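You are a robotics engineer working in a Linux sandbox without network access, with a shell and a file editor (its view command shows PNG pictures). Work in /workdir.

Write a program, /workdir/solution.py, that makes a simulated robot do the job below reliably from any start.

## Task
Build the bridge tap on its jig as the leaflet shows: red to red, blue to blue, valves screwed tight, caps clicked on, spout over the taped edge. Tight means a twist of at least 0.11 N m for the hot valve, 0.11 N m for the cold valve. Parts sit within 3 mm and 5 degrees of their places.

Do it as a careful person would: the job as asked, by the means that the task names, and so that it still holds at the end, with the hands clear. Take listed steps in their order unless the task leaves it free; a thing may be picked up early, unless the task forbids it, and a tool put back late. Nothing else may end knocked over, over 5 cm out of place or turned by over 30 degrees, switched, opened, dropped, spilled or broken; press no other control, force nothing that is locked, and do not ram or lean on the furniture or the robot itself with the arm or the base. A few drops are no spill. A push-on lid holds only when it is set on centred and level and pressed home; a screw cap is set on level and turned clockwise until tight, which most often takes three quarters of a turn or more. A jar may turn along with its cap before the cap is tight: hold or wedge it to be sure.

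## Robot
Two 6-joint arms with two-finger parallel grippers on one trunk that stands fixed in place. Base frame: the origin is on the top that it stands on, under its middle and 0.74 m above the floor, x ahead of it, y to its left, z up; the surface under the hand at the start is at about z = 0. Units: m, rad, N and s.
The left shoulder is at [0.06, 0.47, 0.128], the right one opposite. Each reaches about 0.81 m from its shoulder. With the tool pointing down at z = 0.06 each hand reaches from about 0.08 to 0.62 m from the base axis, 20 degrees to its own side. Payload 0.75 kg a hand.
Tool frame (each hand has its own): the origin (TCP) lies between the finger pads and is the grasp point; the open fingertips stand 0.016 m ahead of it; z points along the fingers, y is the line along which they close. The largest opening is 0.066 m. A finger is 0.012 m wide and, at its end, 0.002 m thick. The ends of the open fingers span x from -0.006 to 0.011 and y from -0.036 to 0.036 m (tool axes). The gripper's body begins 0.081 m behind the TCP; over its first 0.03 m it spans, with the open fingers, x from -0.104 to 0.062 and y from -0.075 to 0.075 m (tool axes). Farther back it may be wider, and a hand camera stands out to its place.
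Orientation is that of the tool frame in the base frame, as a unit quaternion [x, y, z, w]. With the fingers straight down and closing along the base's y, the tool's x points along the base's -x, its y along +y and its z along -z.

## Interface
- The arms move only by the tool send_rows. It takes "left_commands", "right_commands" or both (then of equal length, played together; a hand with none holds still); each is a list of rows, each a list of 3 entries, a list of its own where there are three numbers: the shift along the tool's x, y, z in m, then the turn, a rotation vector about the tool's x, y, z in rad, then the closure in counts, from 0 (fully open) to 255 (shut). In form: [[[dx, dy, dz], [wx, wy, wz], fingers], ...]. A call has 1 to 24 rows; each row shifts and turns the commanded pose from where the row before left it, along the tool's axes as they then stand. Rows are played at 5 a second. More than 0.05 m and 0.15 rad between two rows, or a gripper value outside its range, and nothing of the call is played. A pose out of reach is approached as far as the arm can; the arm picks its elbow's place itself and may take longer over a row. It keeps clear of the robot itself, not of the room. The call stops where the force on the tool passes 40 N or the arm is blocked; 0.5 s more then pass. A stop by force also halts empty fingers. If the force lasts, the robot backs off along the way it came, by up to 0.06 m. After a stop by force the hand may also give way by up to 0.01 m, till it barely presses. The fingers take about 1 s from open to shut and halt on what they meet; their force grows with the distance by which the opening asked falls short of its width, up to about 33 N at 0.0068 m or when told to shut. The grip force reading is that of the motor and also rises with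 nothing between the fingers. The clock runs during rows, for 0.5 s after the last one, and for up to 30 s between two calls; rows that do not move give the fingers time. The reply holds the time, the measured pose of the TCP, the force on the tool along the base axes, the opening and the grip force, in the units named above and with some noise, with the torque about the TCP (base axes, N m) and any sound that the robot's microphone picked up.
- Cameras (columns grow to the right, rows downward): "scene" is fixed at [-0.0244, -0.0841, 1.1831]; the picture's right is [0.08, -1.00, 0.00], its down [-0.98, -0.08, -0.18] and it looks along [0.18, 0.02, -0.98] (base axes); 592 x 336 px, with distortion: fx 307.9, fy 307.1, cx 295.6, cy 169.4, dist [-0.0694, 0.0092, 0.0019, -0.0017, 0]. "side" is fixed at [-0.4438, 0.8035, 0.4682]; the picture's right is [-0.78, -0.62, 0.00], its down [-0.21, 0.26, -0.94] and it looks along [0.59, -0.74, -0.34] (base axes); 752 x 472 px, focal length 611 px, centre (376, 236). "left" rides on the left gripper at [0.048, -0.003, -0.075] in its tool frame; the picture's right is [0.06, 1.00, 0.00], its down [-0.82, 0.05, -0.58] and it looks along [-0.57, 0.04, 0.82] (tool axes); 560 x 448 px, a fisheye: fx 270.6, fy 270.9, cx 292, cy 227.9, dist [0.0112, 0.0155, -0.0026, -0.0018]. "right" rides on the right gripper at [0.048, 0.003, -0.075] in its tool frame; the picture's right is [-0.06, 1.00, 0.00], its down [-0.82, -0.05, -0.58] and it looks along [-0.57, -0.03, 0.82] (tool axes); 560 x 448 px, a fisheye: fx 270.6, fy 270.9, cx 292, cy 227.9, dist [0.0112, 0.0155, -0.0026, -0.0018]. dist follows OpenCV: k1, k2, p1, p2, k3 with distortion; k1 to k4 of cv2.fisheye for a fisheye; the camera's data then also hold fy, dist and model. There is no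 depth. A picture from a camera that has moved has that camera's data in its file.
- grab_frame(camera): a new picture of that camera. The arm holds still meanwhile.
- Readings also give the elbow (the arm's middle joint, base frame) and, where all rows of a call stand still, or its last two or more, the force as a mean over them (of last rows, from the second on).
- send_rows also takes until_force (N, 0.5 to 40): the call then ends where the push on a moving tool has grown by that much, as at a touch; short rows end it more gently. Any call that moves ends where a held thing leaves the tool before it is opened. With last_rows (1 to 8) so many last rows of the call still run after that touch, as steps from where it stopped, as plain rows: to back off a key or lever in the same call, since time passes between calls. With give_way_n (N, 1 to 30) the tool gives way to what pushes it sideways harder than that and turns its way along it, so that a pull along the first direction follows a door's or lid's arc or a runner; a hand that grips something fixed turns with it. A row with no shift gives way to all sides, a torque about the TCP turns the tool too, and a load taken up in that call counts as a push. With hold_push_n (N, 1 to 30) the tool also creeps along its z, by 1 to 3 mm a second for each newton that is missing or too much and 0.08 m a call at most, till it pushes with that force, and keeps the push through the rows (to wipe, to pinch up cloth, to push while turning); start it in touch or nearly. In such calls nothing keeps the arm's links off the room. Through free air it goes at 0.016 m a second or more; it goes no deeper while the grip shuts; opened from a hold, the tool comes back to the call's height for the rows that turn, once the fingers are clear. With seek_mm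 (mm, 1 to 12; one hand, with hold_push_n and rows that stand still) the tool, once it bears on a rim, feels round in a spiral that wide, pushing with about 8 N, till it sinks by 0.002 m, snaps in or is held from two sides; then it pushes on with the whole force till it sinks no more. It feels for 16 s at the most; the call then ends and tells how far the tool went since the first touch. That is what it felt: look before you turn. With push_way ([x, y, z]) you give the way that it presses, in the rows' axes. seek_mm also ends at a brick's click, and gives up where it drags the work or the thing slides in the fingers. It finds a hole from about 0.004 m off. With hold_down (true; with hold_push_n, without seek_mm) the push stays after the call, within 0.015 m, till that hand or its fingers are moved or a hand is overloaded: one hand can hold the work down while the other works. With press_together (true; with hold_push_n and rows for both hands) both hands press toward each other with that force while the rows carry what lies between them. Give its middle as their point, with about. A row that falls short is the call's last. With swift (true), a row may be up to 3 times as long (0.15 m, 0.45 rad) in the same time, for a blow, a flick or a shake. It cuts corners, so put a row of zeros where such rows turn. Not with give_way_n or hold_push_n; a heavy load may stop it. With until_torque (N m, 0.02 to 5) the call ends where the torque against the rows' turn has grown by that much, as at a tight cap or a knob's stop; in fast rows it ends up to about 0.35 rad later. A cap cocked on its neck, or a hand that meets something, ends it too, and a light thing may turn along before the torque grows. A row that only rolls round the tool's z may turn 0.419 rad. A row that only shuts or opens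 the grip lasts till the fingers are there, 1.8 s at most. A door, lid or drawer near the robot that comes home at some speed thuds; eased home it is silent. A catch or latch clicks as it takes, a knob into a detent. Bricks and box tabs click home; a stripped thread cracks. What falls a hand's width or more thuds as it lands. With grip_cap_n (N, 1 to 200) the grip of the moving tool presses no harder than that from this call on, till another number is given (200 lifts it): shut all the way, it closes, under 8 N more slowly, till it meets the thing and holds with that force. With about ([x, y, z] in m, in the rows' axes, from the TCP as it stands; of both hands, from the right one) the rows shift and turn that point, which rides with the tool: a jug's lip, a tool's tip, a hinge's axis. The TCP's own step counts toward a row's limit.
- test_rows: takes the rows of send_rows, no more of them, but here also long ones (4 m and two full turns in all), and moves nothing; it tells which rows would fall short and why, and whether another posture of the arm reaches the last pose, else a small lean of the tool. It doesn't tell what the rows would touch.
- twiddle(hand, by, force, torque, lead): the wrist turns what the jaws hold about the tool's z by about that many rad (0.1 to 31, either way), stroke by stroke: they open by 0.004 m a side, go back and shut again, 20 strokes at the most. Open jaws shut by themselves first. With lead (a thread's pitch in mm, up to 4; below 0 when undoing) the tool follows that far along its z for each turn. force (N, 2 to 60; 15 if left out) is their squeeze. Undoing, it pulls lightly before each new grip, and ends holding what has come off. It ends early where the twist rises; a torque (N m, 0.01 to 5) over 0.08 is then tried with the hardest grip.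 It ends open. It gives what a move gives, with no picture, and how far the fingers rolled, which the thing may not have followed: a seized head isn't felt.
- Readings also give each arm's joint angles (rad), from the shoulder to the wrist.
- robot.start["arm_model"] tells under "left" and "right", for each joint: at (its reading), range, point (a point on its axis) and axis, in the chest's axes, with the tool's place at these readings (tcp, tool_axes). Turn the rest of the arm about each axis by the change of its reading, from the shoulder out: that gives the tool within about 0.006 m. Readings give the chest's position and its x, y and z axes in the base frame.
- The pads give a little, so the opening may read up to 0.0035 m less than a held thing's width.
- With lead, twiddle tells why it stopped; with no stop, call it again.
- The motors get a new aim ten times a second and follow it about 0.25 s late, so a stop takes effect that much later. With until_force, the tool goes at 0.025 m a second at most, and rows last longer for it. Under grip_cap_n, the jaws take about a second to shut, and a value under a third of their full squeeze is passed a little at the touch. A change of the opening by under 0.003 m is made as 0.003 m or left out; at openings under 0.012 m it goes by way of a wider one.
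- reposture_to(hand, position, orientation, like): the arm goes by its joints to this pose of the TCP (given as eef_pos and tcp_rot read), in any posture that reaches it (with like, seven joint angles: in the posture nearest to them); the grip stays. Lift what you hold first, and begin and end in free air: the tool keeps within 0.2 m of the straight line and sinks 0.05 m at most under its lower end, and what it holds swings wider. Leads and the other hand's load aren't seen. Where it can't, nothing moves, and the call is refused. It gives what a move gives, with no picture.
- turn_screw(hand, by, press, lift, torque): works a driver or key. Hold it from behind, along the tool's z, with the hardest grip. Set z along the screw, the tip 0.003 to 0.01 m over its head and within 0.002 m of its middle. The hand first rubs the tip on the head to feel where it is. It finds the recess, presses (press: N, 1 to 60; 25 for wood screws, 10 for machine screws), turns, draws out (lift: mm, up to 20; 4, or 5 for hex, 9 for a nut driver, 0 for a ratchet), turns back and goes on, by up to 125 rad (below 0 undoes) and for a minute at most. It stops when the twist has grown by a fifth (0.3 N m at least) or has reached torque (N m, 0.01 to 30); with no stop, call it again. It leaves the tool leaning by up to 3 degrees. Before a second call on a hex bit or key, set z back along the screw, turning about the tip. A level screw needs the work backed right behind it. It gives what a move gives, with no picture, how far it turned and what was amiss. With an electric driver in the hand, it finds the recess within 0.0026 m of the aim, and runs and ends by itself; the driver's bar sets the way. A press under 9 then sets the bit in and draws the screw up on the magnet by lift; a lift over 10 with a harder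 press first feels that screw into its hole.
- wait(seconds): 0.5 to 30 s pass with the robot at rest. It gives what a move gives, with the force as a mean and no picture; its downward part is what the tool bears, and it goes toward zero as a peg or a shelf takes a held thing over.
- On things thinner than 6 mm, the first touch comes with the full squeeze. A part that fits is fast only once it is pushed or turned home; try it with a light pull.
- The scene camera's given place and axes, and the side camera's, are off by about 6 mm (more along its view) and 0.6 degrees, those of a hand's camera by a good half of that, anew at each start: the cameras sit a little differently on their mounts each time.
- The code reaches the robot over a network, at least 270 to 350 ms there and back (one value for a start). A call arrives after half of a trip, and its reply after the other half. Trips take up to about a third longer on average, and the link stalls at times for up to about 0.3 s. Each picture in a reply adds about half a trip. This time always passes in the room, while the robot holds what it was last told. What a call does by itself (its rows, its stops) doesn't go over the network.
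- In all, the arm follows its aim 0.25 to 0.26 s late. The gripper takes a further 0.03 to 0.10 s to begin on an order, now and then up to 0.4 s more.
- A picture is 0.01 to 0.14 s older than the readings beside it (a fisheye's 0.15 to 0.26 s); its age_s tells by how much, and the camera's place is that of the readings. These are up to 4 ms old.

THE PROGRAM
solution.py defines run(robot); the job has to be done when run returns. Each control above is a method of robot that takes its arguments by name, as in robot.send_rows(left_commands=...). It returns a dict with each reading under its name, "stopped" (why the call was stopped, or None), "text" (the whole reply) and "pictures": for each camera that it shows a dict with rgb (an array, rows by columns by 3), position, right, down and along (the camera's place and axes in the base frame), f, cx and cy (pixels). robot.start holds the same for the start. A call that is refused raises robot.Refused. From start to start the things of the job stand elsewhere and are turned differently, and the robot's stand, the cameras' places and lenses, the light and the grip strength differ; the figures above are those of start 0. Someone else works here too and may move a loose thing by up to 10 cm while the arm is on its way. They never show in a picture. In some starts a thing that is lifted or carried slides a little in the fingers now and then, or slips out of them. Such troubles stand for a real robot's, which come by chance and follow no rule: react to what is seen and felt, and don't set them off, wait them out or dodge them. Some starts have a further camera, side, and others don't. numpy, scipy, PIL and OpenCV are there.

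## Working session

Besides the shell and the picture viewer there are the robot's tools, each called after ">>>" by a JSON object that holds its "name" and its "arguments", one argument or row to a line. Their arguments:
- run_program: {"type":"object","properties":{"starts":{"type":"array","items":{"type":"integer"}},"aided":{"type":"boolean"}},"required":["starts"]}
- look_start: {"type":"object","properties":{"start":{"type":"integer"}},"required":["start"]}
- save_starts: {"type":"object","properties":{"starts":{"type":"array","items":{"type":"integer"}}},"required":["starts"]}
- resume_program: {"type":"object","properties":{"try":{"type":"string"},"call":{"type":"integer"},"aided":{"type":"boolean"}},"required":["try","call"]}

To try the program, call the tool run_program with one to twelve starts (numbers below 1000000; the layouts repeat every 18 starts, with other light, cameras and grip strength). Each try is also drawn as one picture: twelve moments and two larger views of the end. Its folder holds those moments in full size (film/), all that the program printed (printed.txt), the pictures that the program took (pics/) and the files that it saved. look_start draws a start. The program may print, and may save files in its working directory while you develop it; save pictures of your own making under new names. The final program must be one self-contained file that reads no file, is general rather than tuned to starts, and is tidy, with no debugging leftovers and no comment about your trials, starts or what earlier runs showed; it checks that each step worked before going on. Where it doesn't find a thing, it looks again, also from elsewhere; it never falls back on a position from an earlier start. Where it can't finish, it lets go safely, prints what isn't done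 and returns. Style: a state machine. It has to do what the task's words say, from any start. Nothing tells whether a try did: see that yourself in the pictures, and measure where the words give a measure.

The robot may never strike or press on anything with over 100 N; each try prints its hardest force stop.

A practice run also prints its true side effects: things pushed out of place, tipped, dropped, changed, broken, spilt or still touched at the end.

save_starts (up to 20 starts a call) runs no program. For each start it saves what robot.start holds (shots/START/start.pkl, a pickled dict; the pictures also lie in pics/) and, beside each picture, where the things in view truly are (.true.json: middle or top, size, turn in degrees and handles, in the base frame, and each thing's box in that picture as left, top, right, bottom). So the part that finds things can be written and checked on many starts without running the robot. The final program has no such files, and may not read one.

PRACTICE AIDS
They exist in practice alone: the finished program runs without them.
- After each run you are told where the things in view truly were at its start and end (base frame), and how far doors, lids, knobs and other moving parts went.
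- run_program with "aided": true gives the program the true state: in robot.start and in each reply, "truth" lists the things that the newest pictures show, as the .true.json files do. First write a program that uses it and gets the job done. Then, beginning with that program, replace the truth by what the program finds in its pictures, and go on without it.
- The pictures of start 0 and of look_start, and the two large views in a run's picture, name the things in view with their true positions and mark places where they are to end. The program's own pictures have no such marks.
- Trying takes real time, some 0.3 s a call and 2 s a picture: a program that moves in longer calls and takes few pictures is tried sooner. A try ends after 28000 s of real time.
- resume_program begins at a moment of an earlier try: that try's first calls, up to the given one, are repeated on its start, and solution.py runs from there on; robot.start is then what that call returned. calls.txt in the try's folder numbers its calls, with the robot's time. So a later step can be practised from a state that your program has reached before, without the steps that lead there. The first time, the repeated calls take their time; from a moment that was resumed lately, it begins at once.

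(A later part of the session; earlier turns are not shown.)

```bash
cd /workdir && cat src/g_calibration.py src/h_sight.py src/i_grasp.py src/j_find.py dev/aided.py dev/devlog.py dev/truthy.py dev/mk.sh
```

```text
# ---------------------------------------------------------------- calibration on the jig

def root_of(information):
    values, vectors = np.linalg.eigh(information)
    return (vectors * np.sqrt(np.maximum(values, 0))).T


def loosened(information, slack):
    """An information matrix with some covariance added."""
    return np.linalg.inv(np.linalg.inv(information + np.linalg.inv(spread(100, 30))) + slack)


class Calibration:
    """Finds the jig's place and each arm's errors from the pictures in which the jig and the fingers were fitted."""

    def __init__(self, hands, jig):
        self.hands, self.first_guess, self.jig = hands, jig, jig
        self.sightings = {hand: [] for hand in hands}
        self.mounts = {hand: [] for hand in hands}
        self.values = np.zeros(3 + 18 * len(hands))
        self.spreads = np.concatenate([[0.015, 0.015, 0.05]] + [ERROR_SPREAD] * len(hands))

    def add_fingers(self, hand, view):
        shape, guess = finger_shape(view.opening), inverse(hand.mount)
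        moves = [shift(x * MM, y * MM, z * MM) for x in (-4, 0, 4) for y in (-4, 0, 4) for z in range(-12, 13, 4)]
        start = max((hit for move in moves for hit in slide_shape(view, shape, move @ guess, 6)), key=lambda hit: hit[0])[1]
        doubt = carry(hand.mount) @ spread(5, 0.3) @ carry(hand.mount).T
        fit = fit_shape(view, shape, guess, doubt, start, (6, 4, 3, 2, 1.5))
        if fit.score > 0.7:
            self.mounts[hand].append((inverse(fit.pose), root_of(loosened(fit.information, spread(0.5, 0.3)))))

    def add_jig(self, hand, view, shape):
        guess = inverse(view.pose) @ self.jig
        rolls, depths, radius = ((-9, -6, -3, 0, 3, 6, 9), (-24, -12, 0, 12, 24), 60) if len(self.sightings[hand]) < 2 \
            else ((-2, 0, 2), (-10, 0, 10), 30)
        hits = [hit for roll in rolls for depth in depths
                for hit in slide_shape(view, shape, about_z(roll * DEG) @ shift(z=depth * MM) @ guess, radius, 1, view.screens)]
        fits = [fit_shape(view, shape, start, spread(30, 5), None, (9, 7, 5, 4, 3, 2, 1.5), view.screens)
                for _, start in sorted(hits, key=lambda hit: -hit[0])[:3]]
        fit = max(fits, key=lambda fit: fit.score, default=Fit(guess))
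        if fit.score > 0.68 and fit.count > 90:
            self.sightings[hand].append((view.joints, fit.pose, root_of(loosened(fit.information, spread(0.3, 0.08)))))
            self.solve()
        return fit

    def residuals(self, hand, place, errors):
        jig = shift(place[0], place[1]) @ self.first_guess @ about_z(place[2])
        rows = [root @ twist_of(inverse(hand.camera_at(joints, errors) @ seen) @ jig)
                for joints, seen, root in self.sightings[hand]]
        rows += [root @ twist_of(mount @ inverse(hand.given_mount @ nudge(errors[6:12]))) for mount, root in self.mounts[hand]]
        return np.array(rows).reshape(-1, 6)

    def solve(self):
        for _ in range(3):
            matrix, vector = np.diag(self.spreads ** -2), -self.values / self.spreads ** 2
            for k, hand in enumerate(self.hands):
                index = np.r_[0:3, 3 + 18 * k:21 + 18 * k]
                values = self.values[index]
                rows = self.residuals(hand, values[:3], values[3:])
                slopes = np.stack([(self.residuals(hand, v[:3], v[3:]) - rows).ravel() / 1e-6
                                   for v in values + 1e-6 * np.eye(21)], 1)
                misfit = np.square(rows).sum(1)
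                weights = np.repeat(1 / (1 + misfit / (20 + 3 * np.median(misfit))), 6) if len(rows) else np.zeros(0)
                matrix[np.ix_(index, index)] += (slopes.T * weights) @ slopes
                vector[index] -= (slopes.T * weights) @ rows.ravel()
            self.values = self.values + np.linalg.solve(matrix, vector)
        self.jig = shift(*self.values[:2]) @ self.first_guess @ about_z(self.values[2])
        for k, hand in enumerate(self.hands):
            hand.errors = self.values[3 + 18 * k:21 + 18 * k].copy()


# ---------------------------------------------------------------- measuring a part whose place is roughly known

def doubt_about(pivot, pose, shifts, turns):
    """A covariance in a shape's own frame, from standard deviations along and about the axes of a pivot."""
    matrix = carry(inverse(pose) @ pivot)
    return matrix @ spread(np.array(shifts), np.array(turns)) @ matrix.T


def search_shape(view, shape, guess, doubt, radius, starts=None, screens=()):
    """The best fit of a shape near a guess in the camera's frame, sliding it up to so many pixels first."""
    screens = [*view.screens, *screens]
    hits = [hit for start in starts or [guess] for hit in slide_shape(view, shape, start, radius, 2, screens)]
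    fits = [fit_shape(view, shape, guess, doubt, start, (5, 3.5, 2.5, 1.5, 1.2), screens)
            for _, start in sorted(hits, key=lambda hit: -hit[0])[:3]]
    return max(fits, key=lambda fit: fit.score - 0.004 * fit.surprise ** 2, default=Fit(guess))


def sight_resting(view, part, stray=8):
    """Fits a part that rests on the table or on its board; gives its pose in the base frame and the fit."""
    kind, back = part.kind, inverse(view.pose)
    pivot = frame(apply(part.pose, kind.middle))
    lean, rise = {VALVE: (3, 1.5), SPOUT: (1.5, 1.5)}.get(kind, (0.3, 0.7))
    doubt = doubt_about(pivot, part.pose, (stray, stray, rise), (lean, lean, 8))
    yaws = (-16, -8, 0, 8, 16) if kind in (VALVE, HANDLE) else (-3, 0, 3) if kind.symmetry else (0,)
    starts = [back @ pivot @ about_z(yaw * DEG) @ inverse(pivot) @ part.pose for yaw in yaws]
    radius = 2.5 * stray * MM * view.focal[0] / length(apply(back, pivot[:3, 3]))
    fit = search_shape(view, kind.shape, back @ part.pose, doubt, radius, starts)
    return view.pose @ fit.pose, fit


def sight_held(view, hand, kind, held, screens):
    """Fits the part between the fingers, where it may have slid or swung; gives its pose in the tool's frame and the fit."""
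    back, down, fits = inverse(hand.mount), -hand.pose[2, :3] * [1, 0, 1], []
    for slid in (0, 0.006, 0.012):
        guess = frame(slid * down) @ held
        doubt = doubt_about(frame(PINCH), guess, (2.5, 0.6, 2.5), (1.5, 5, 3))
        starts = [back @ frame(PINCH) @ about_y(angle * DEG) @ frame(-PINCH) @ guess for angle in (-10, -5, 0, 5, 10)]
        fits.append(search_shape(view, kind.shape, back @ guess, doubt, 18, starts, screens))
    fit = max(fits, key=lambda fit: fit.score - 0.004 * fit.surprise ** 2 + 0.04 * (fit is fits[0]))
    return hand.mount @ fit.pose, fit


def sight_assembly(view, shape, pose, site, screens=()):
    """Fits the jig with what is on it; gives its pose in the base frame as seen from here, and the fit."""
    doubt = doubt_about(site, pose, (1.2, 1.2, 0.8), (0.15, 0.15, 0.15))
    fit = search_shape(view, shape, inverse(view.pose) @ pose, doubt, 6, screens=screens)
    return view.pose @ fit.pose, fit


def sight_seated(view, kind, seat, rises, screens):
    """Fits a part that is on its seat, or stuck above it by one of the rises; gives its pose in the base frame and the fit."""
    back = inverse(view.pose)
    yaws = {VALVE: (-20, 0, 20), HANDLE: range(-40, 45, 10), SPOUT: range(-12, 13, 4)}.get(kind, (0,))
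    doubt = doubt_about(seat, seat, (0.7, 0.7, 4), (2, 2, 0.5 if kind is BODY else 10))
    fits = [search_shape(view, kind.shape, back @ shift(z=rise) @ seat, doubt, 4,
                         [back @ shift(z=rise) @ seat @ about_z(yaw * DEG) for yaw in yaws], screens) for rise in rises]
    fit = max(fits, key=lambda fit: fit.score - 0.004 * fit.surprise ** 2 + 0.08 * (fit is fits[0]))
    return view.pose @ fit.pose, fit


# ---------------------------------------------------------------- choosing a hand, a grasp and a way

PINCH = np.array([0.0032, 0.0, 0.012])
PLAY_ROOMS = {0.015: 0.0, 0.008: 1.0, 0.004: 3.0}
STAND_OFF = 0.045
RELAY_PRICE = 3.0


class Pinch:
    """A way to hold a part: across its axis, at a height where it is that wide (mm).

    The fingers come from one of the azimuths, tilted off the axis by one of the tilts, each of which has a price.
    The grips are the tool's poses in the part's frame, by tilt, by the side that the camera is on, and by azimuth."""

    def __init__(self, height, width, tilts, azimuths=range(0, 360, 15)):
        self.height, self.width = height * MM, width * MM
        self.prices = np.array(list(tilts.values()))[:, None] + [0, 0.3]
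        self.grips = np.array([[[tool_pose(UP * MM * (height + 4 * (height < 12) * np.sin(tilt * DEG)), azimuth * DEG, tilt * DEG, roll)
                                 @ frame(-PINCH) for azimuth in azimuths] for roll in (0, np.pi)] for tilt in tilts])


FLAT_TILTS = {0: 0.0, 10: 0.1, 20: 0.5, 30: 1.5, 40: 4.0}
PINCHES = {
    FLANGE: [Pinch(6, 50, FLAT_TILTS)],
    BODY: [Pinch(75, 31, {0: 0.0, 10: 0.1, 20: 0.3, 30: 0.7, 40: 2.0, 50: 3.5})],
    VALVE: [Pinch(23, 21, {45: 0.0, 55: 0.3, 65: 1.0, 90: 0.0, 105: 0.3, 120: 0.6, 135: 1.0}),
            Pinch(46, 7.8, {60: 4.0, 75: 3.5, 90: 3.0, 105: 3.5, 120: 4.0}, range(0, 360, 8))],
    SHROUD: [Pinch(9, 32, FLAT_TILTS)],
    HANDLE: [Pinch(8.5, 21, {0: 0.0, 10: 0.1, 20: 1.5}, range(45, 360, 90))],
    CAP: [Pinch(7, 19, FLAT_TILTS)],
    RING: [Pinch(6, 31, FLAT_TILTS)],
    SPOUT: [Pinch(52, 21, {45: 1.0, 55: 0.3, 65: 0.0, 75: 0.0}, range(0, 360, 10))]}


def grasp_prices(hand, part, pinch, pose, rise=0.04, hosts=()):
    """Prices by play room and grip for a part at a pose, from which it is lifted by the rise; infinite where it won't do."""
    room = hand.room
    tools = pose @ pinch.grips.reshape(-1, 4, 4)
    joints = hand.joints_for(np.array([tools, shift(z=rise) @ tools, tools @ shift(z=-STAND_OFF)]))
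    margin = joint_margin(joints).min(0)
    good = np.nonzero((margin > 0.01) & (tools[:, 2, 2] < -0.2) & (np.ptp(joints, axis=0).max(1) < 0.8))[0]
    alone = Room()
    alone.put(part, part.kind.pieces, pose)
    good = good[hand.gaps(joints[0, good], pinch.width + max(PLAY_ROOMS), room=alone) > 0]
    prices = np.full((len(PLAY_ROOMS), len(tools)), np.inf)
    for k, (play_room, extra) in enumerate(PLAY_ROOMS.items()):
        opening, clear = pinch.width + play_room, good
        for i in (0, 2):
            clear = clear[hand.gaps(joints[i, clear], opening, without=[part]) > 0]
        gaps = np.min([hand.gaps(joints[i, clear], opening, without=(part, "table", *hosts)) for i in (0, 1)], axis=0)
        prices[k, clear] = (2.5 * np.exp(-margin[clear] / 0.12) + 3 * np.exp(-gaps / 0.006) + np.where(gaps > 0, extra, np.inf)
                            + np.abs(joints[0, clear]) @ [0, 0, 0, 0.2, 0, 0.1] + 12 * np.square(tools[clear, 2, 1]))
        if prices.min() < 2:
            break
    return prices.reshape(-1, *pinch.grips.shape[:3])


class Move:
    """One hand takes a part with one grip and sets it at a goal; the part's symmetry makes that the other grip there."""

    def __init__(self, hand, kind, pinch, taking, setting, goal, final=True):
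        start, end = taking.min(0), setting.min(0)
        if kind.symmetry == 2 * np.pi:
            start = end = np.maximum(start, end)
        totals = start.min(2) + end.min(2) + pinch.prices
        index = np.unravel_index(totals.argmin(), totals.shape)
        first, last = (*index, start[index].argmin()), (*index, end[index].argmin())
        self.hand, self.pinch, self.goal, self.price, self.final = hand, pinch, goal, totals[index], final
        self.grip, self.goal_grip = pinch.grips[first], pinch.grips[last]
        self.opening, self.goal_opening = (pinch.width + list(PLAY_ROOMS)[prices[(slice(None), *at)].argmin()]
                                           for prices, at in ((taking, first), (setting, last)))


def cheapest(moves):
    return min(moves, key=lambda move: move.price)


def resting_poses(kind):
    """Ways to set a part down on the table."""
    if kind is VALVE:
        return [about_z(yaw * DEG) @ shift(-0.03, 0, 0.0095) @ about_y(90 * DEG) for yaw in range(0, 360, 45)]
    return [about_z(yaw * DEG) for yaw in {BODY: range(0, 360, 45), HANDLE: (0, 45), SPOUT: ()}.get(kind, (0,))]


def free_spots(room, part):
    """Poses on the table with room all round, those between the arms first."""
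    grid = [(x, y) for x in np.arange(0.1, 0.52, 0.035) for y in np.arange(-0.35, 0.36, 0.035)]
    poses = np.array([shift(x, y) @ rest for x, y in grid for rest in resting_poses(part.kind)]).reshape(-1, 4, 4)
    balls = part.kind.balls
    points = balls[:, :3] @ poses[:, :3, :3].transpose(0, 2, 1) + poses[:, None, :3, 3]
    gaps = room.gaps(np.dstack([points, np.zeros(points.shape[:2])]), (part, "table"))
    far = np.hypot(poses[:, 0, 3] - 0.06, np.abs(poses[:, 1, 3]) + 0.47)
    return [poses[i] for i in np.argsort(far - 2 * gaps) if gaps[i] > 0.022]


def over(pose, seat, reach=0.012):
    return length(pose[:2, 3] - seat[:2, 3]) < reach


def plan_move(hands, part, seat, entry, hosts):
    """The next move for a part: onto its seat, or else to a spot from which a hand can bring it there."""
    kind, pinches = part.kind, PINCHES[part.kind]
    main = pinches[0]
    near = hosts if over(part.pose, seat) else ()
    taking = {(hand, pinch): grasp_prices(hand, part, pinch, part.pose, hosts=near) for hand in hands for pinch in pinches}
    seating = {hand: grasp_prices(hand, part, main, seat, entry + 0.03, hosts) for hand in hands}
    best = cheapest(Move(hand, kind, main, taking[hand, main], seating[hand], seat) for hand in hands)
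    least = RELAY_PRICE + min((prices.min((0, 3)) + pinch.prices).min() for (_, pinch), prices in taking.items()) \
        + min((prices.min((0, 3)) + main.prices).min() for prices in seating.values())
    ways = [way for way, prices in taking.items() if np.isfinite(prices).any()]
    for count, spot in enumerate(free_spots(hands[0].room, part)[:400] if best.price > least + 1 else ()):
        there = {(hand, pinch): grasp_prices(hand, part, pinch, spot) for hand, pinch in taking if pinch is main or (hand, pinch) in ways}
        first = cheapest(Move(hand, kind, pinch, taking[hand, pinch], there[hand, pinch], spot, False) for hand, pinch in ways)
        first.price += RELAY_PRICE + cheapest(Move(hand, kind, main, there[hand, main], seating[hand], seat) for hand in hands).price
        best = cheapest([best, first])
        if best.price < least + 1.5 + 0.03 * count:
            break
    if not np.isfinite(best.price):
        raise Trouble(f"no hand can bring the {kind.name} to its place")
    return best


def plan_descent(hands, place, opening):
    """A hand that reaches a place with its fingers straight down, its pose there, and a shift that takes it clear."""
    plans = []
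    for hand in hands:
        outward = np.arctan2(*(place - hand.linkage.shoulder)[1::-1])
        for swing in (0, -25 * DEG, 25 * DEG):
            goal = tool_pose(place, outward + swing)
            for back, up in ((0, 0.055), (0.02, 0.05), (0.04, 0.04), (0.05, 0.025), (0.06, 0.012)):
                way_out = frame(turn(UP * (outward + swing)) @ [-back, 0, up])
                path = hand.line(shift(z=0.006) @ goal, way_out @ goal, 0.005)
                margin, gap = joint_margin(path).min(), hand.gaps(path, opening).min()
                if margin > 0 and gap > 0:
                    plans.append((min(margin, 0.3) + 10 * min(gap, 0.005) - back - 0.1 * abs(swing), hand, goal, way_out))
    if not plans:
        raise Trouble("no hand reaches the part from above")
    return max(plans, key=lambda plan: plan[0])[1:]


# ---------------------------------------------------------------- finding things whose place is not known

def grid(xs, ys, pitch):
    return np.array([(x, y, 0.0) for x in np.arange(xs[0], xs[1] + MM, pitch) for y in np.arange(ys[0], ys[1] + MM, pitch)])


def scan(view, shape, poses, middle, reach, screens=()):
    """Slides a shape over its level from each pose (base frame), by up to the reach; gives scores with poses, best first."""
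    back, eye, hits = inverse(view.pose), view.pose[:3, 3], []
    for pose in poses:
        old = apply(pose, middle) - eye
        for score, swung in slide_shape(view, shape, back @ pose, reach * view.focal[0] / length(old), 1, screens):
            new = apply(view.pose @ swung, middle) - eye
            hits.append((score, frame(new * old[2] / new[2] - old) @ pose))
    return sorted(hits, key=lambda hit: -hit[0])


def find_furniture(view, shape, middle, spots, yaws):
    """The pose of a large thing that stands on the table, and how well it fits."""
    poses = [frame(spot) @ about_z(yaw * DEG) for spot in spots for yaw in yaws]
    near = [pose @ about_z(yaw * DEG) for _, pose in scan(view, shape, poses, middle, 0.09)[:8] for yaw in (-4, -2, 0, 2, 4)]
    fits = [fit_shape(view, shape, inverse(view.pose) @ pose, spread([20, 20, 10], [0.7, 0.7, 4]))
            for _, pose in scan(view, shape, near, middle, 0.025)[:6]]
    fit = max(fits, key=lambda fit: fit.score * min(fit.count / 100, 1))
    pose = view.pose @ fit.pose
    return shift(*pose[:2, 3]) @ about_z(heading(pose)), fit.score


FURNITURE = {
    "jig": (JIG, 0.03 * UP, grid((0.15, 0.45), (-0.3, 0.3), 0.15), range(-16, 17, 8), JIG_PIECES),
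    "parts board": (PARTS_BOARD.joined(SPOUT.shape, SPOUT_ON_BOARD), 0.03 * UP, grid((0.2, 0.5), (-0.45, 0.45), 0.15),
                    range(0, 360, 9), PARTS_BOARD_PIECES),
    "leaflet": (LEAFLET, apply(LEAFLET_LEAN, 0.15 * UP), grid((0.4, 0.55), (-0.3, 0.3), 0.15), range(-12, 13, 6), LEAFLET_PIECES)}
CLEAR_WAY = turn((0, -8 * DEG, 0)) @ UP
VIEW_TURNS = np.array([tool_pose((0, 0, 0), yaw * DEG, tilt * DEG) for yaw in range(0, 360, 20) for tilt in range(-30, 51, 10)])


def in_the_open(room, points, eyes, without):
    """Whether nothing of the room stands between each point and the eye."""
    shares = np.linspace(0.15, 1, 26)[:, None] ** 2
    line = points[..., None, :] + shares * (eyes - points)[..., None, :]
    return room.gaps(np.dstack([line, np.zeros(line.shape[:2])]), without, 0.01) > 0


def viewpoints(hand, point, distance, slant, without):
    """Tool poses from which the camera sees a point past the fingers, at about that slant from above, with their prices."""
    poses = np.vstack([VIEW_TURNS] * 3)
    ways = poses[:, :3, :3] @ CLEAR_WAY
    scales = np.repeat([1.0, 0.82, 1.2], len(VIEW_TURNS))
    eyes = point - distance * scales[:, None] * ways
    poses[:, :3, 3] = eyes - poses[:, :3, :3] @ hand.mount[:3, 3]
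    joints = hand.joints_for(poses)
    good = np.nonzero(joint_margin(joints) > 0.06)[0]
    gaps = hand.gaps(joints[good], FULL_OPENING)
    prices = (4 * np.square(np.arccos(-ways[good, 2]) - slant) + 0.5 * (scales[good] != 1) + 3 * np.exp(-gaps / 0.012)
              + 0.8 * np.linalg.norm((joints[good] - hand.joints) * JOINT_SWEEP, axis=1)
              + 3 * ~in_the_open(hand.room, point, eyes[good], without))
    return [(price, hand, poses[i]) for price, i, gap in zip(prices, good, gaps) if gap > 0.012]


def shown(view, room, spots, without):
    """Which spots a picture shows well enough to find a part there."""
    eye = view.pose[:3, 3]
    ways = spots - eye
    clear = (np.linalg.norm(ways, axis=1) < 0.46) & (unit(ways)[:, 2] < -0.6)
    for offset in grid((-0.02, 0.02), (-0.02, 0.02), 0.04):
        seen = apply(inverse(view.pose), spots + offset)
        clear &= view.sees(view.project(seen))
        for screen, place in view.screens:
            clear &= ~screen.hides(apply(inverse(place), seen), inverse(place)[:3, 3])
    clear[clear] = in_the_open(room, spots[clear] + 0.01 * UP, eye, without)
    return clear


def table_spots(hands):
    """Spots of the bare table that a hand can reach."""
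    spots = grid((-0.06, 0.66), (-0.56, 0.56), 0.02)
    reach = np.min([np.linalg.norm((spots - hand.linkage.shoulder)[:, :2], axis=1) for hand in hands], axis=0)
    furniture = Room()
    furniture.things = {owner: pieces for owner, pieces in hands[0].room.things.items() if not isinstance(owner, Part)}
    balls = np.stack([np.column_stack([spots + height * UP, np.zeros(len(spots))]) for height in (0.01, 0.05)], 1)
    return spots[(reach < 0.68) & (furniture.gaps(balls, ["table"]) > 0.004)]
class DevJob(Job):
    def calibrate(self):
        r = super().calibrate(); self.count_views = 0
        say('jig', self.jig[:3, 3] * 1e3, *[h.errors * 1e3 for h in self.hands]); say('furniture', {k: (v[:2, 3] * 1e3, round(heading(v) / DEG)) for k, v in self.furniture.items()})
        return r
    def all_known(self): return super().all_known() and self.count_views >= 9
    def take_stock(self, view, spots):
        self.count_views += 1; view.entry.update(spots=spots, room=dict((k, v) for k, v in self.room.things.items() if isinstance(k, str)), furniture=dict(self.furniture))
        say(f'  #{LOG[-1]["n"]} view {self.hand.side} at', view.pose[:3, 3] * 1e3, 'shows', len(spots), 'of', len(self.unseen))
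        T = [t for t in self.robot.truth if t['name'] in KINDS and t['foot_top_z'][0] < 0.02 and len(spots) and np.linalg.norm(spots[:, :2] - t['centre'][:2], axis=1).min() < 0.02]
        for t, p in zip(T, true_parts(T)):
            if not any(o.kind is p.kind and length(o.middle - p.middle) < 0.015 for o in self.parts):
                self.parts.append(p); self.place(p, p.pose)
                if self.near is not None: say('  SEARCH', t['name'], t['centre'], t['foot_top_z'], t['yaw'], t['tilt'])
    def enter(self):
        r = super().enter(); say('  entered', r.__name__, 'depth %.1f' % ((self.step.entry - self.height()) * 1e3), 'lean %.1f' % (angle_between((self.hand.pose @ self.held)[:3, 2], UP) / DEG)); return r
    def let_go(self):
        if self.move.final: say('  foot-seat', twist_of(inverse(self.seat) @ self.hand.pose @ self.held)[:3] * 1e3, 'lean %.1f' % (angle_between((self.hand.pose @ self.held)[:3, 2], UP) / DEG))
        super().let_go()
    def tighten(self):
        n = len(LOG); r = super().tighten(); say('  TIGHTEN', r, [e['r'][self.hand.side + '_wrist_torque'][2] for e in LOG[n:]], self.hand.opening); return r
    def count(self, trouble):
        say('  TROUBLE', trouble); return super().count(trouble)
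    def check(self):
        s = self.part.pose; k = self.part.kind; r = super().check()
        c = min(self.robot.truth, key=lambda t: (KINDS.get(t['name']) is not k, length(np.array(t['centre'][:2]) - s[:2, 3])))
        say('  TRUTH', c['name'], np.array(c['centre']) * 1e3, c['foot_top_z'], 'yaw', c['yaw'], 'tilt', c['tilt'], 'seen', self.offset * U6, r.__name__)
        return r
def run(robot):
    job = resume(robot) if SNAP else DevJob(Spy(robot)); spy_states(job, [s for s in STATES if hasattr(job, s)])
    try: job.run(getattr(job, SNAP[0])) if SNAP else job.run()
    except Exception as e: say(traceback.format_exc()[-700:]); print('ENDED', job.robot.tag, repr(e))
    dump(jig=job.jig)


import pickle, time, traceback
np.set_printoptions(precision=1, suppress=True, linewidth=200)
LOG = []
U6 = np.array([1e3] * 3 + [1 / DEG] * 3)
class Spy:
    def __init__(self, robot):
        self._r = robot; self.start = robot.start; self.Refused = robot.Refused; self.truth = robot.start.get('truth'); self.n = 0; self.t = 0; self.tag = ''
    def __getattr__(self, name):
        def f(**kw):
            r = getattr(self._r, name)(**kw); self.n += 1; self.t = r.get('time', self.t)
            if r.get('truth'): self.truth = r['truth']
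            if name == 'grab_frame':
                p = dict(r['pictures'][kw['camera']]); p['png'] = cv2.imencode('.png', p.pop('rgb'))[1].tobytes()
                LOG.append(dict(n=self.n, kind='pic', cam=kw['camera'], pic=p, truth=r.get('truth'), tag=self.tag, fits=[]))
            else:
                LOG.append(dict(n=self.n, kind=name, kw=kw, tag=self.tag, truth=[{k: t.get(k) for k in ('name', 'centre', 'yaw', 'tilt', 'foot_top_z')} for t in r.get('truth') or []], r={k: v for k, v in r.items() if k not in ('pictures', 'truth')}))
                h = kw.get('hand') or ('left' if 'left_commands' in kw else 'right')
                extra = [l for l in r['text'].split('\n') if not l.startswith(('time', 'left_', 'right_', 'chest')) and 'joints allow' not in l]
                opts = {k: (np.round(v, 2).tolist() if k != 'hand' else v) for k, v in kw.items() if not k.endswith('commands') and k != 'push_way'}
                if extra or r['stopped'] or 'hold_push_n' in kw: say(f'  #{self.n} {opts} {extra} F={r[h + "_contact_force"]} w={r[h + "_grip_width"]} z={r[h + "_eef_pos"][2]}'.replace('; the commanded pose is now the measured one', ''))
            return r
        return f
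LINES = []
def say(*a): LINES.append(' '.join(map(str, a)))
_look = Hand.look
def _spy_look(self):
    v = _look(self); LOG[-1].update(pose=v.pose.copy(), joints=v.joints, opening=v.opening, mount=self.mount, errors=self.errors.copy()); v.entry = LOG[-1]; return v
Hand.look = _spy_look
_search = search_shape
def search_shape(view, shape, guess, doubt, radius, starts=None, screens=()):
    f = _search(view, shape, guess, doubt, radius, starts, screens)
    name = next((k.name for k in PINCHES if k.shape is shape), 'assembly')
    d = (view.pose @ f.pose)[:3, 3] - (view.pose @ guess)[:3, 3]
    if hasattr(view, 'entry'): view.entry['fits'].append(dict(name=name, pose=f.pose, guess=guess, score=f.score, doubt=doubt))
    say(f'  #{LOG[-1]["n"]} fit {name} {f.score:.2f} n={f.count} sur={f.surprise:.1f} d={d * 1e3} r={turn_vector((view.pose @ f.pose @ inverse(view.pose @ guess))[:3, :3]) / DEG}')
    return f
_settle = Hand.settle
def _spy_settle(self, goal, point, tolerance, tries=4):
    n = len(LOG); r0 = apply(self.pose, point) - apply(goal, point); r = _settle(self, goal, point, tolerance, tries)
    say(f'  settle {len(LOG) - n}x', r0 * 1e3, -r * 1e3, turn_vector(self.pose[:3, :3] @ goal[:3, :3].T) / DEG); return r
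Hand.settle = _spy_settle
def spy_states(job, names):
    for name in names:
        def wrap_state(f=getattr(job, name), name=name):
            def g():
                job.robot.tag = name + ':' + (job.step.name if job.step else ''); n = len(LINES); say(f'[{job.robot.n} t={job.robot.t:.0f}] {job.robot.tag}')
                SNAPS[job.robot.n] = (name, snapshot(job)); r = f()
                if name == 'plan': m = job.move; say(f'  {m.hand.side} tilt {angle_between(m.grip[:3, 2], -UP) / DEG:.0f}{"f" if m.grip[2, 0] > 0.01 else ""} price {m.price:.1f} final {m.final} w {m.pinch.width * 1e3:.0f}+{(m.opening - m.pinch.width) * 1e3:.0f}')
                if name == 'grasp': say(f'  width {job.hand.opening * 1e3:.1f} F {job.hand.read("contact_force")}')
                if len(LINES) == n + 1: LINES.pop()
                return r
            g.__name__ = name; return g
        setattr(job, name, wrap_state())
def dump(**extra):
    pickle.dump(dict(log=LOG, snaps=SNAPS, **extra), open('log.pkl', 'wb')); open('trace.txt', 'w').write('\n'.join(LINES) + '\n')
STATES = 'prepare calibrate search choose plan approach grasp set_down bring align enter withdraw insert screw click check revisit recover inspect nudge give_up finish'.split()
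import io, base64
SNAPS = {}; SNAP = None
class _P(pickle.Pickler):
    def persistent_id(self, o):
        if isinstance(o, Kind): return ('kind', o.name)
        if isinstance(o, Spy): return ('robot', '')
        if isinstance(o, Pinch): return next(('pinch', k.name, v.index(o)) for k, v in PINCHES.items() if o in v)
        if isinstance(o, type) and globals().get(o.__name__) is o and o.__module__ == Kind.__module__: return ('class', o.__name__)
def snapshot(job):
    d = {k: v for k, v in job.__dict__.items() if not callable(v)}; b = io.BytesIO(); _P(b).dump(d); return b.getvalue()
def unsnap(data, spy):
    class U(pickle.Unpickler):
        def persistent_load(self, p): return next(k if p[0] == 'kind' else PINCHES[k][p[2]] for k in PINCHES if k.name == p[1]) if p[0] in ('kind', 'pinch') else spy if p[0] == 'robot' else globals()[p[1]]
    return U(io.BytesIO(data)).load()
def resume(robot):
    spy = Spy(robot); spy.n = SNAP[2]; job = DevJob.__new__(DevJob); job.__dict__.update(unsnap(base64.b64decode(SNAP[1]), spy)); return job
KINDS = {'tap body': BODY, 'base flange': FLANGE, 'valve shroud': SHROUD, 'cross handle': HANDLE, 'bearing ring': RING, 'swan-neck spout': SPOUT, 'hot valve': VALVE, 'cold valve': VALVE, 'red index cap': CAP, 'blue index cap': CAP}
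def true_parts(T):
    out = []
    for t in T:
        k = KINDS.get(t['name']); F = shift(*t['centre'][:2]) @ about_z(t['yaw'] * DEG)
        if k is None: continue
        colour = 'red' if t['name'][:3] in ('hot', 'red') else 'blue' if t['name'][:4] in ('cold', 'blue') else None
        if k is BODY: F = F @ about_z(np.pi / 2)
        if k is VALVE: F = F @ shift(-0.031, 0, 0.0095) @ about_y(np.pi / 2)
        if k is SPOUT: F = F @ shift(0, 0.058, 0.0205) @ about_z(-np.pi / 2) @ about_y(3 * DEG)
        out.append(Part(k, F, colour))
    return out
def true_room(room, T):
    for t in T:
        F = shift(*t['centre'][:2]) @ about_z(t['yaw'] * DEG)
        if t['name'] == 'leaflet': room.put('leaflet', LEAFLET_PIECES, F @ about_z(np.pi / 2) @ shift(-0.097))
        if t['name'] == 'parts board': room.put('parts board', PARTS_BOARD_PIECES, F)
#!/bin/bash
cd /workdir; cat src/[a-z]_*.py dev/devlog.py dev/truthy.py dev/$1 > solution.py; python3 -m py_compile solution.py
```

```bash
cd /workdir && bash dev/mk.sh aided.py && ls -la solution.py
```

```text
-rw-r--r-- 1 agent agent 95815 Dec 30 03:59 solution.py
```

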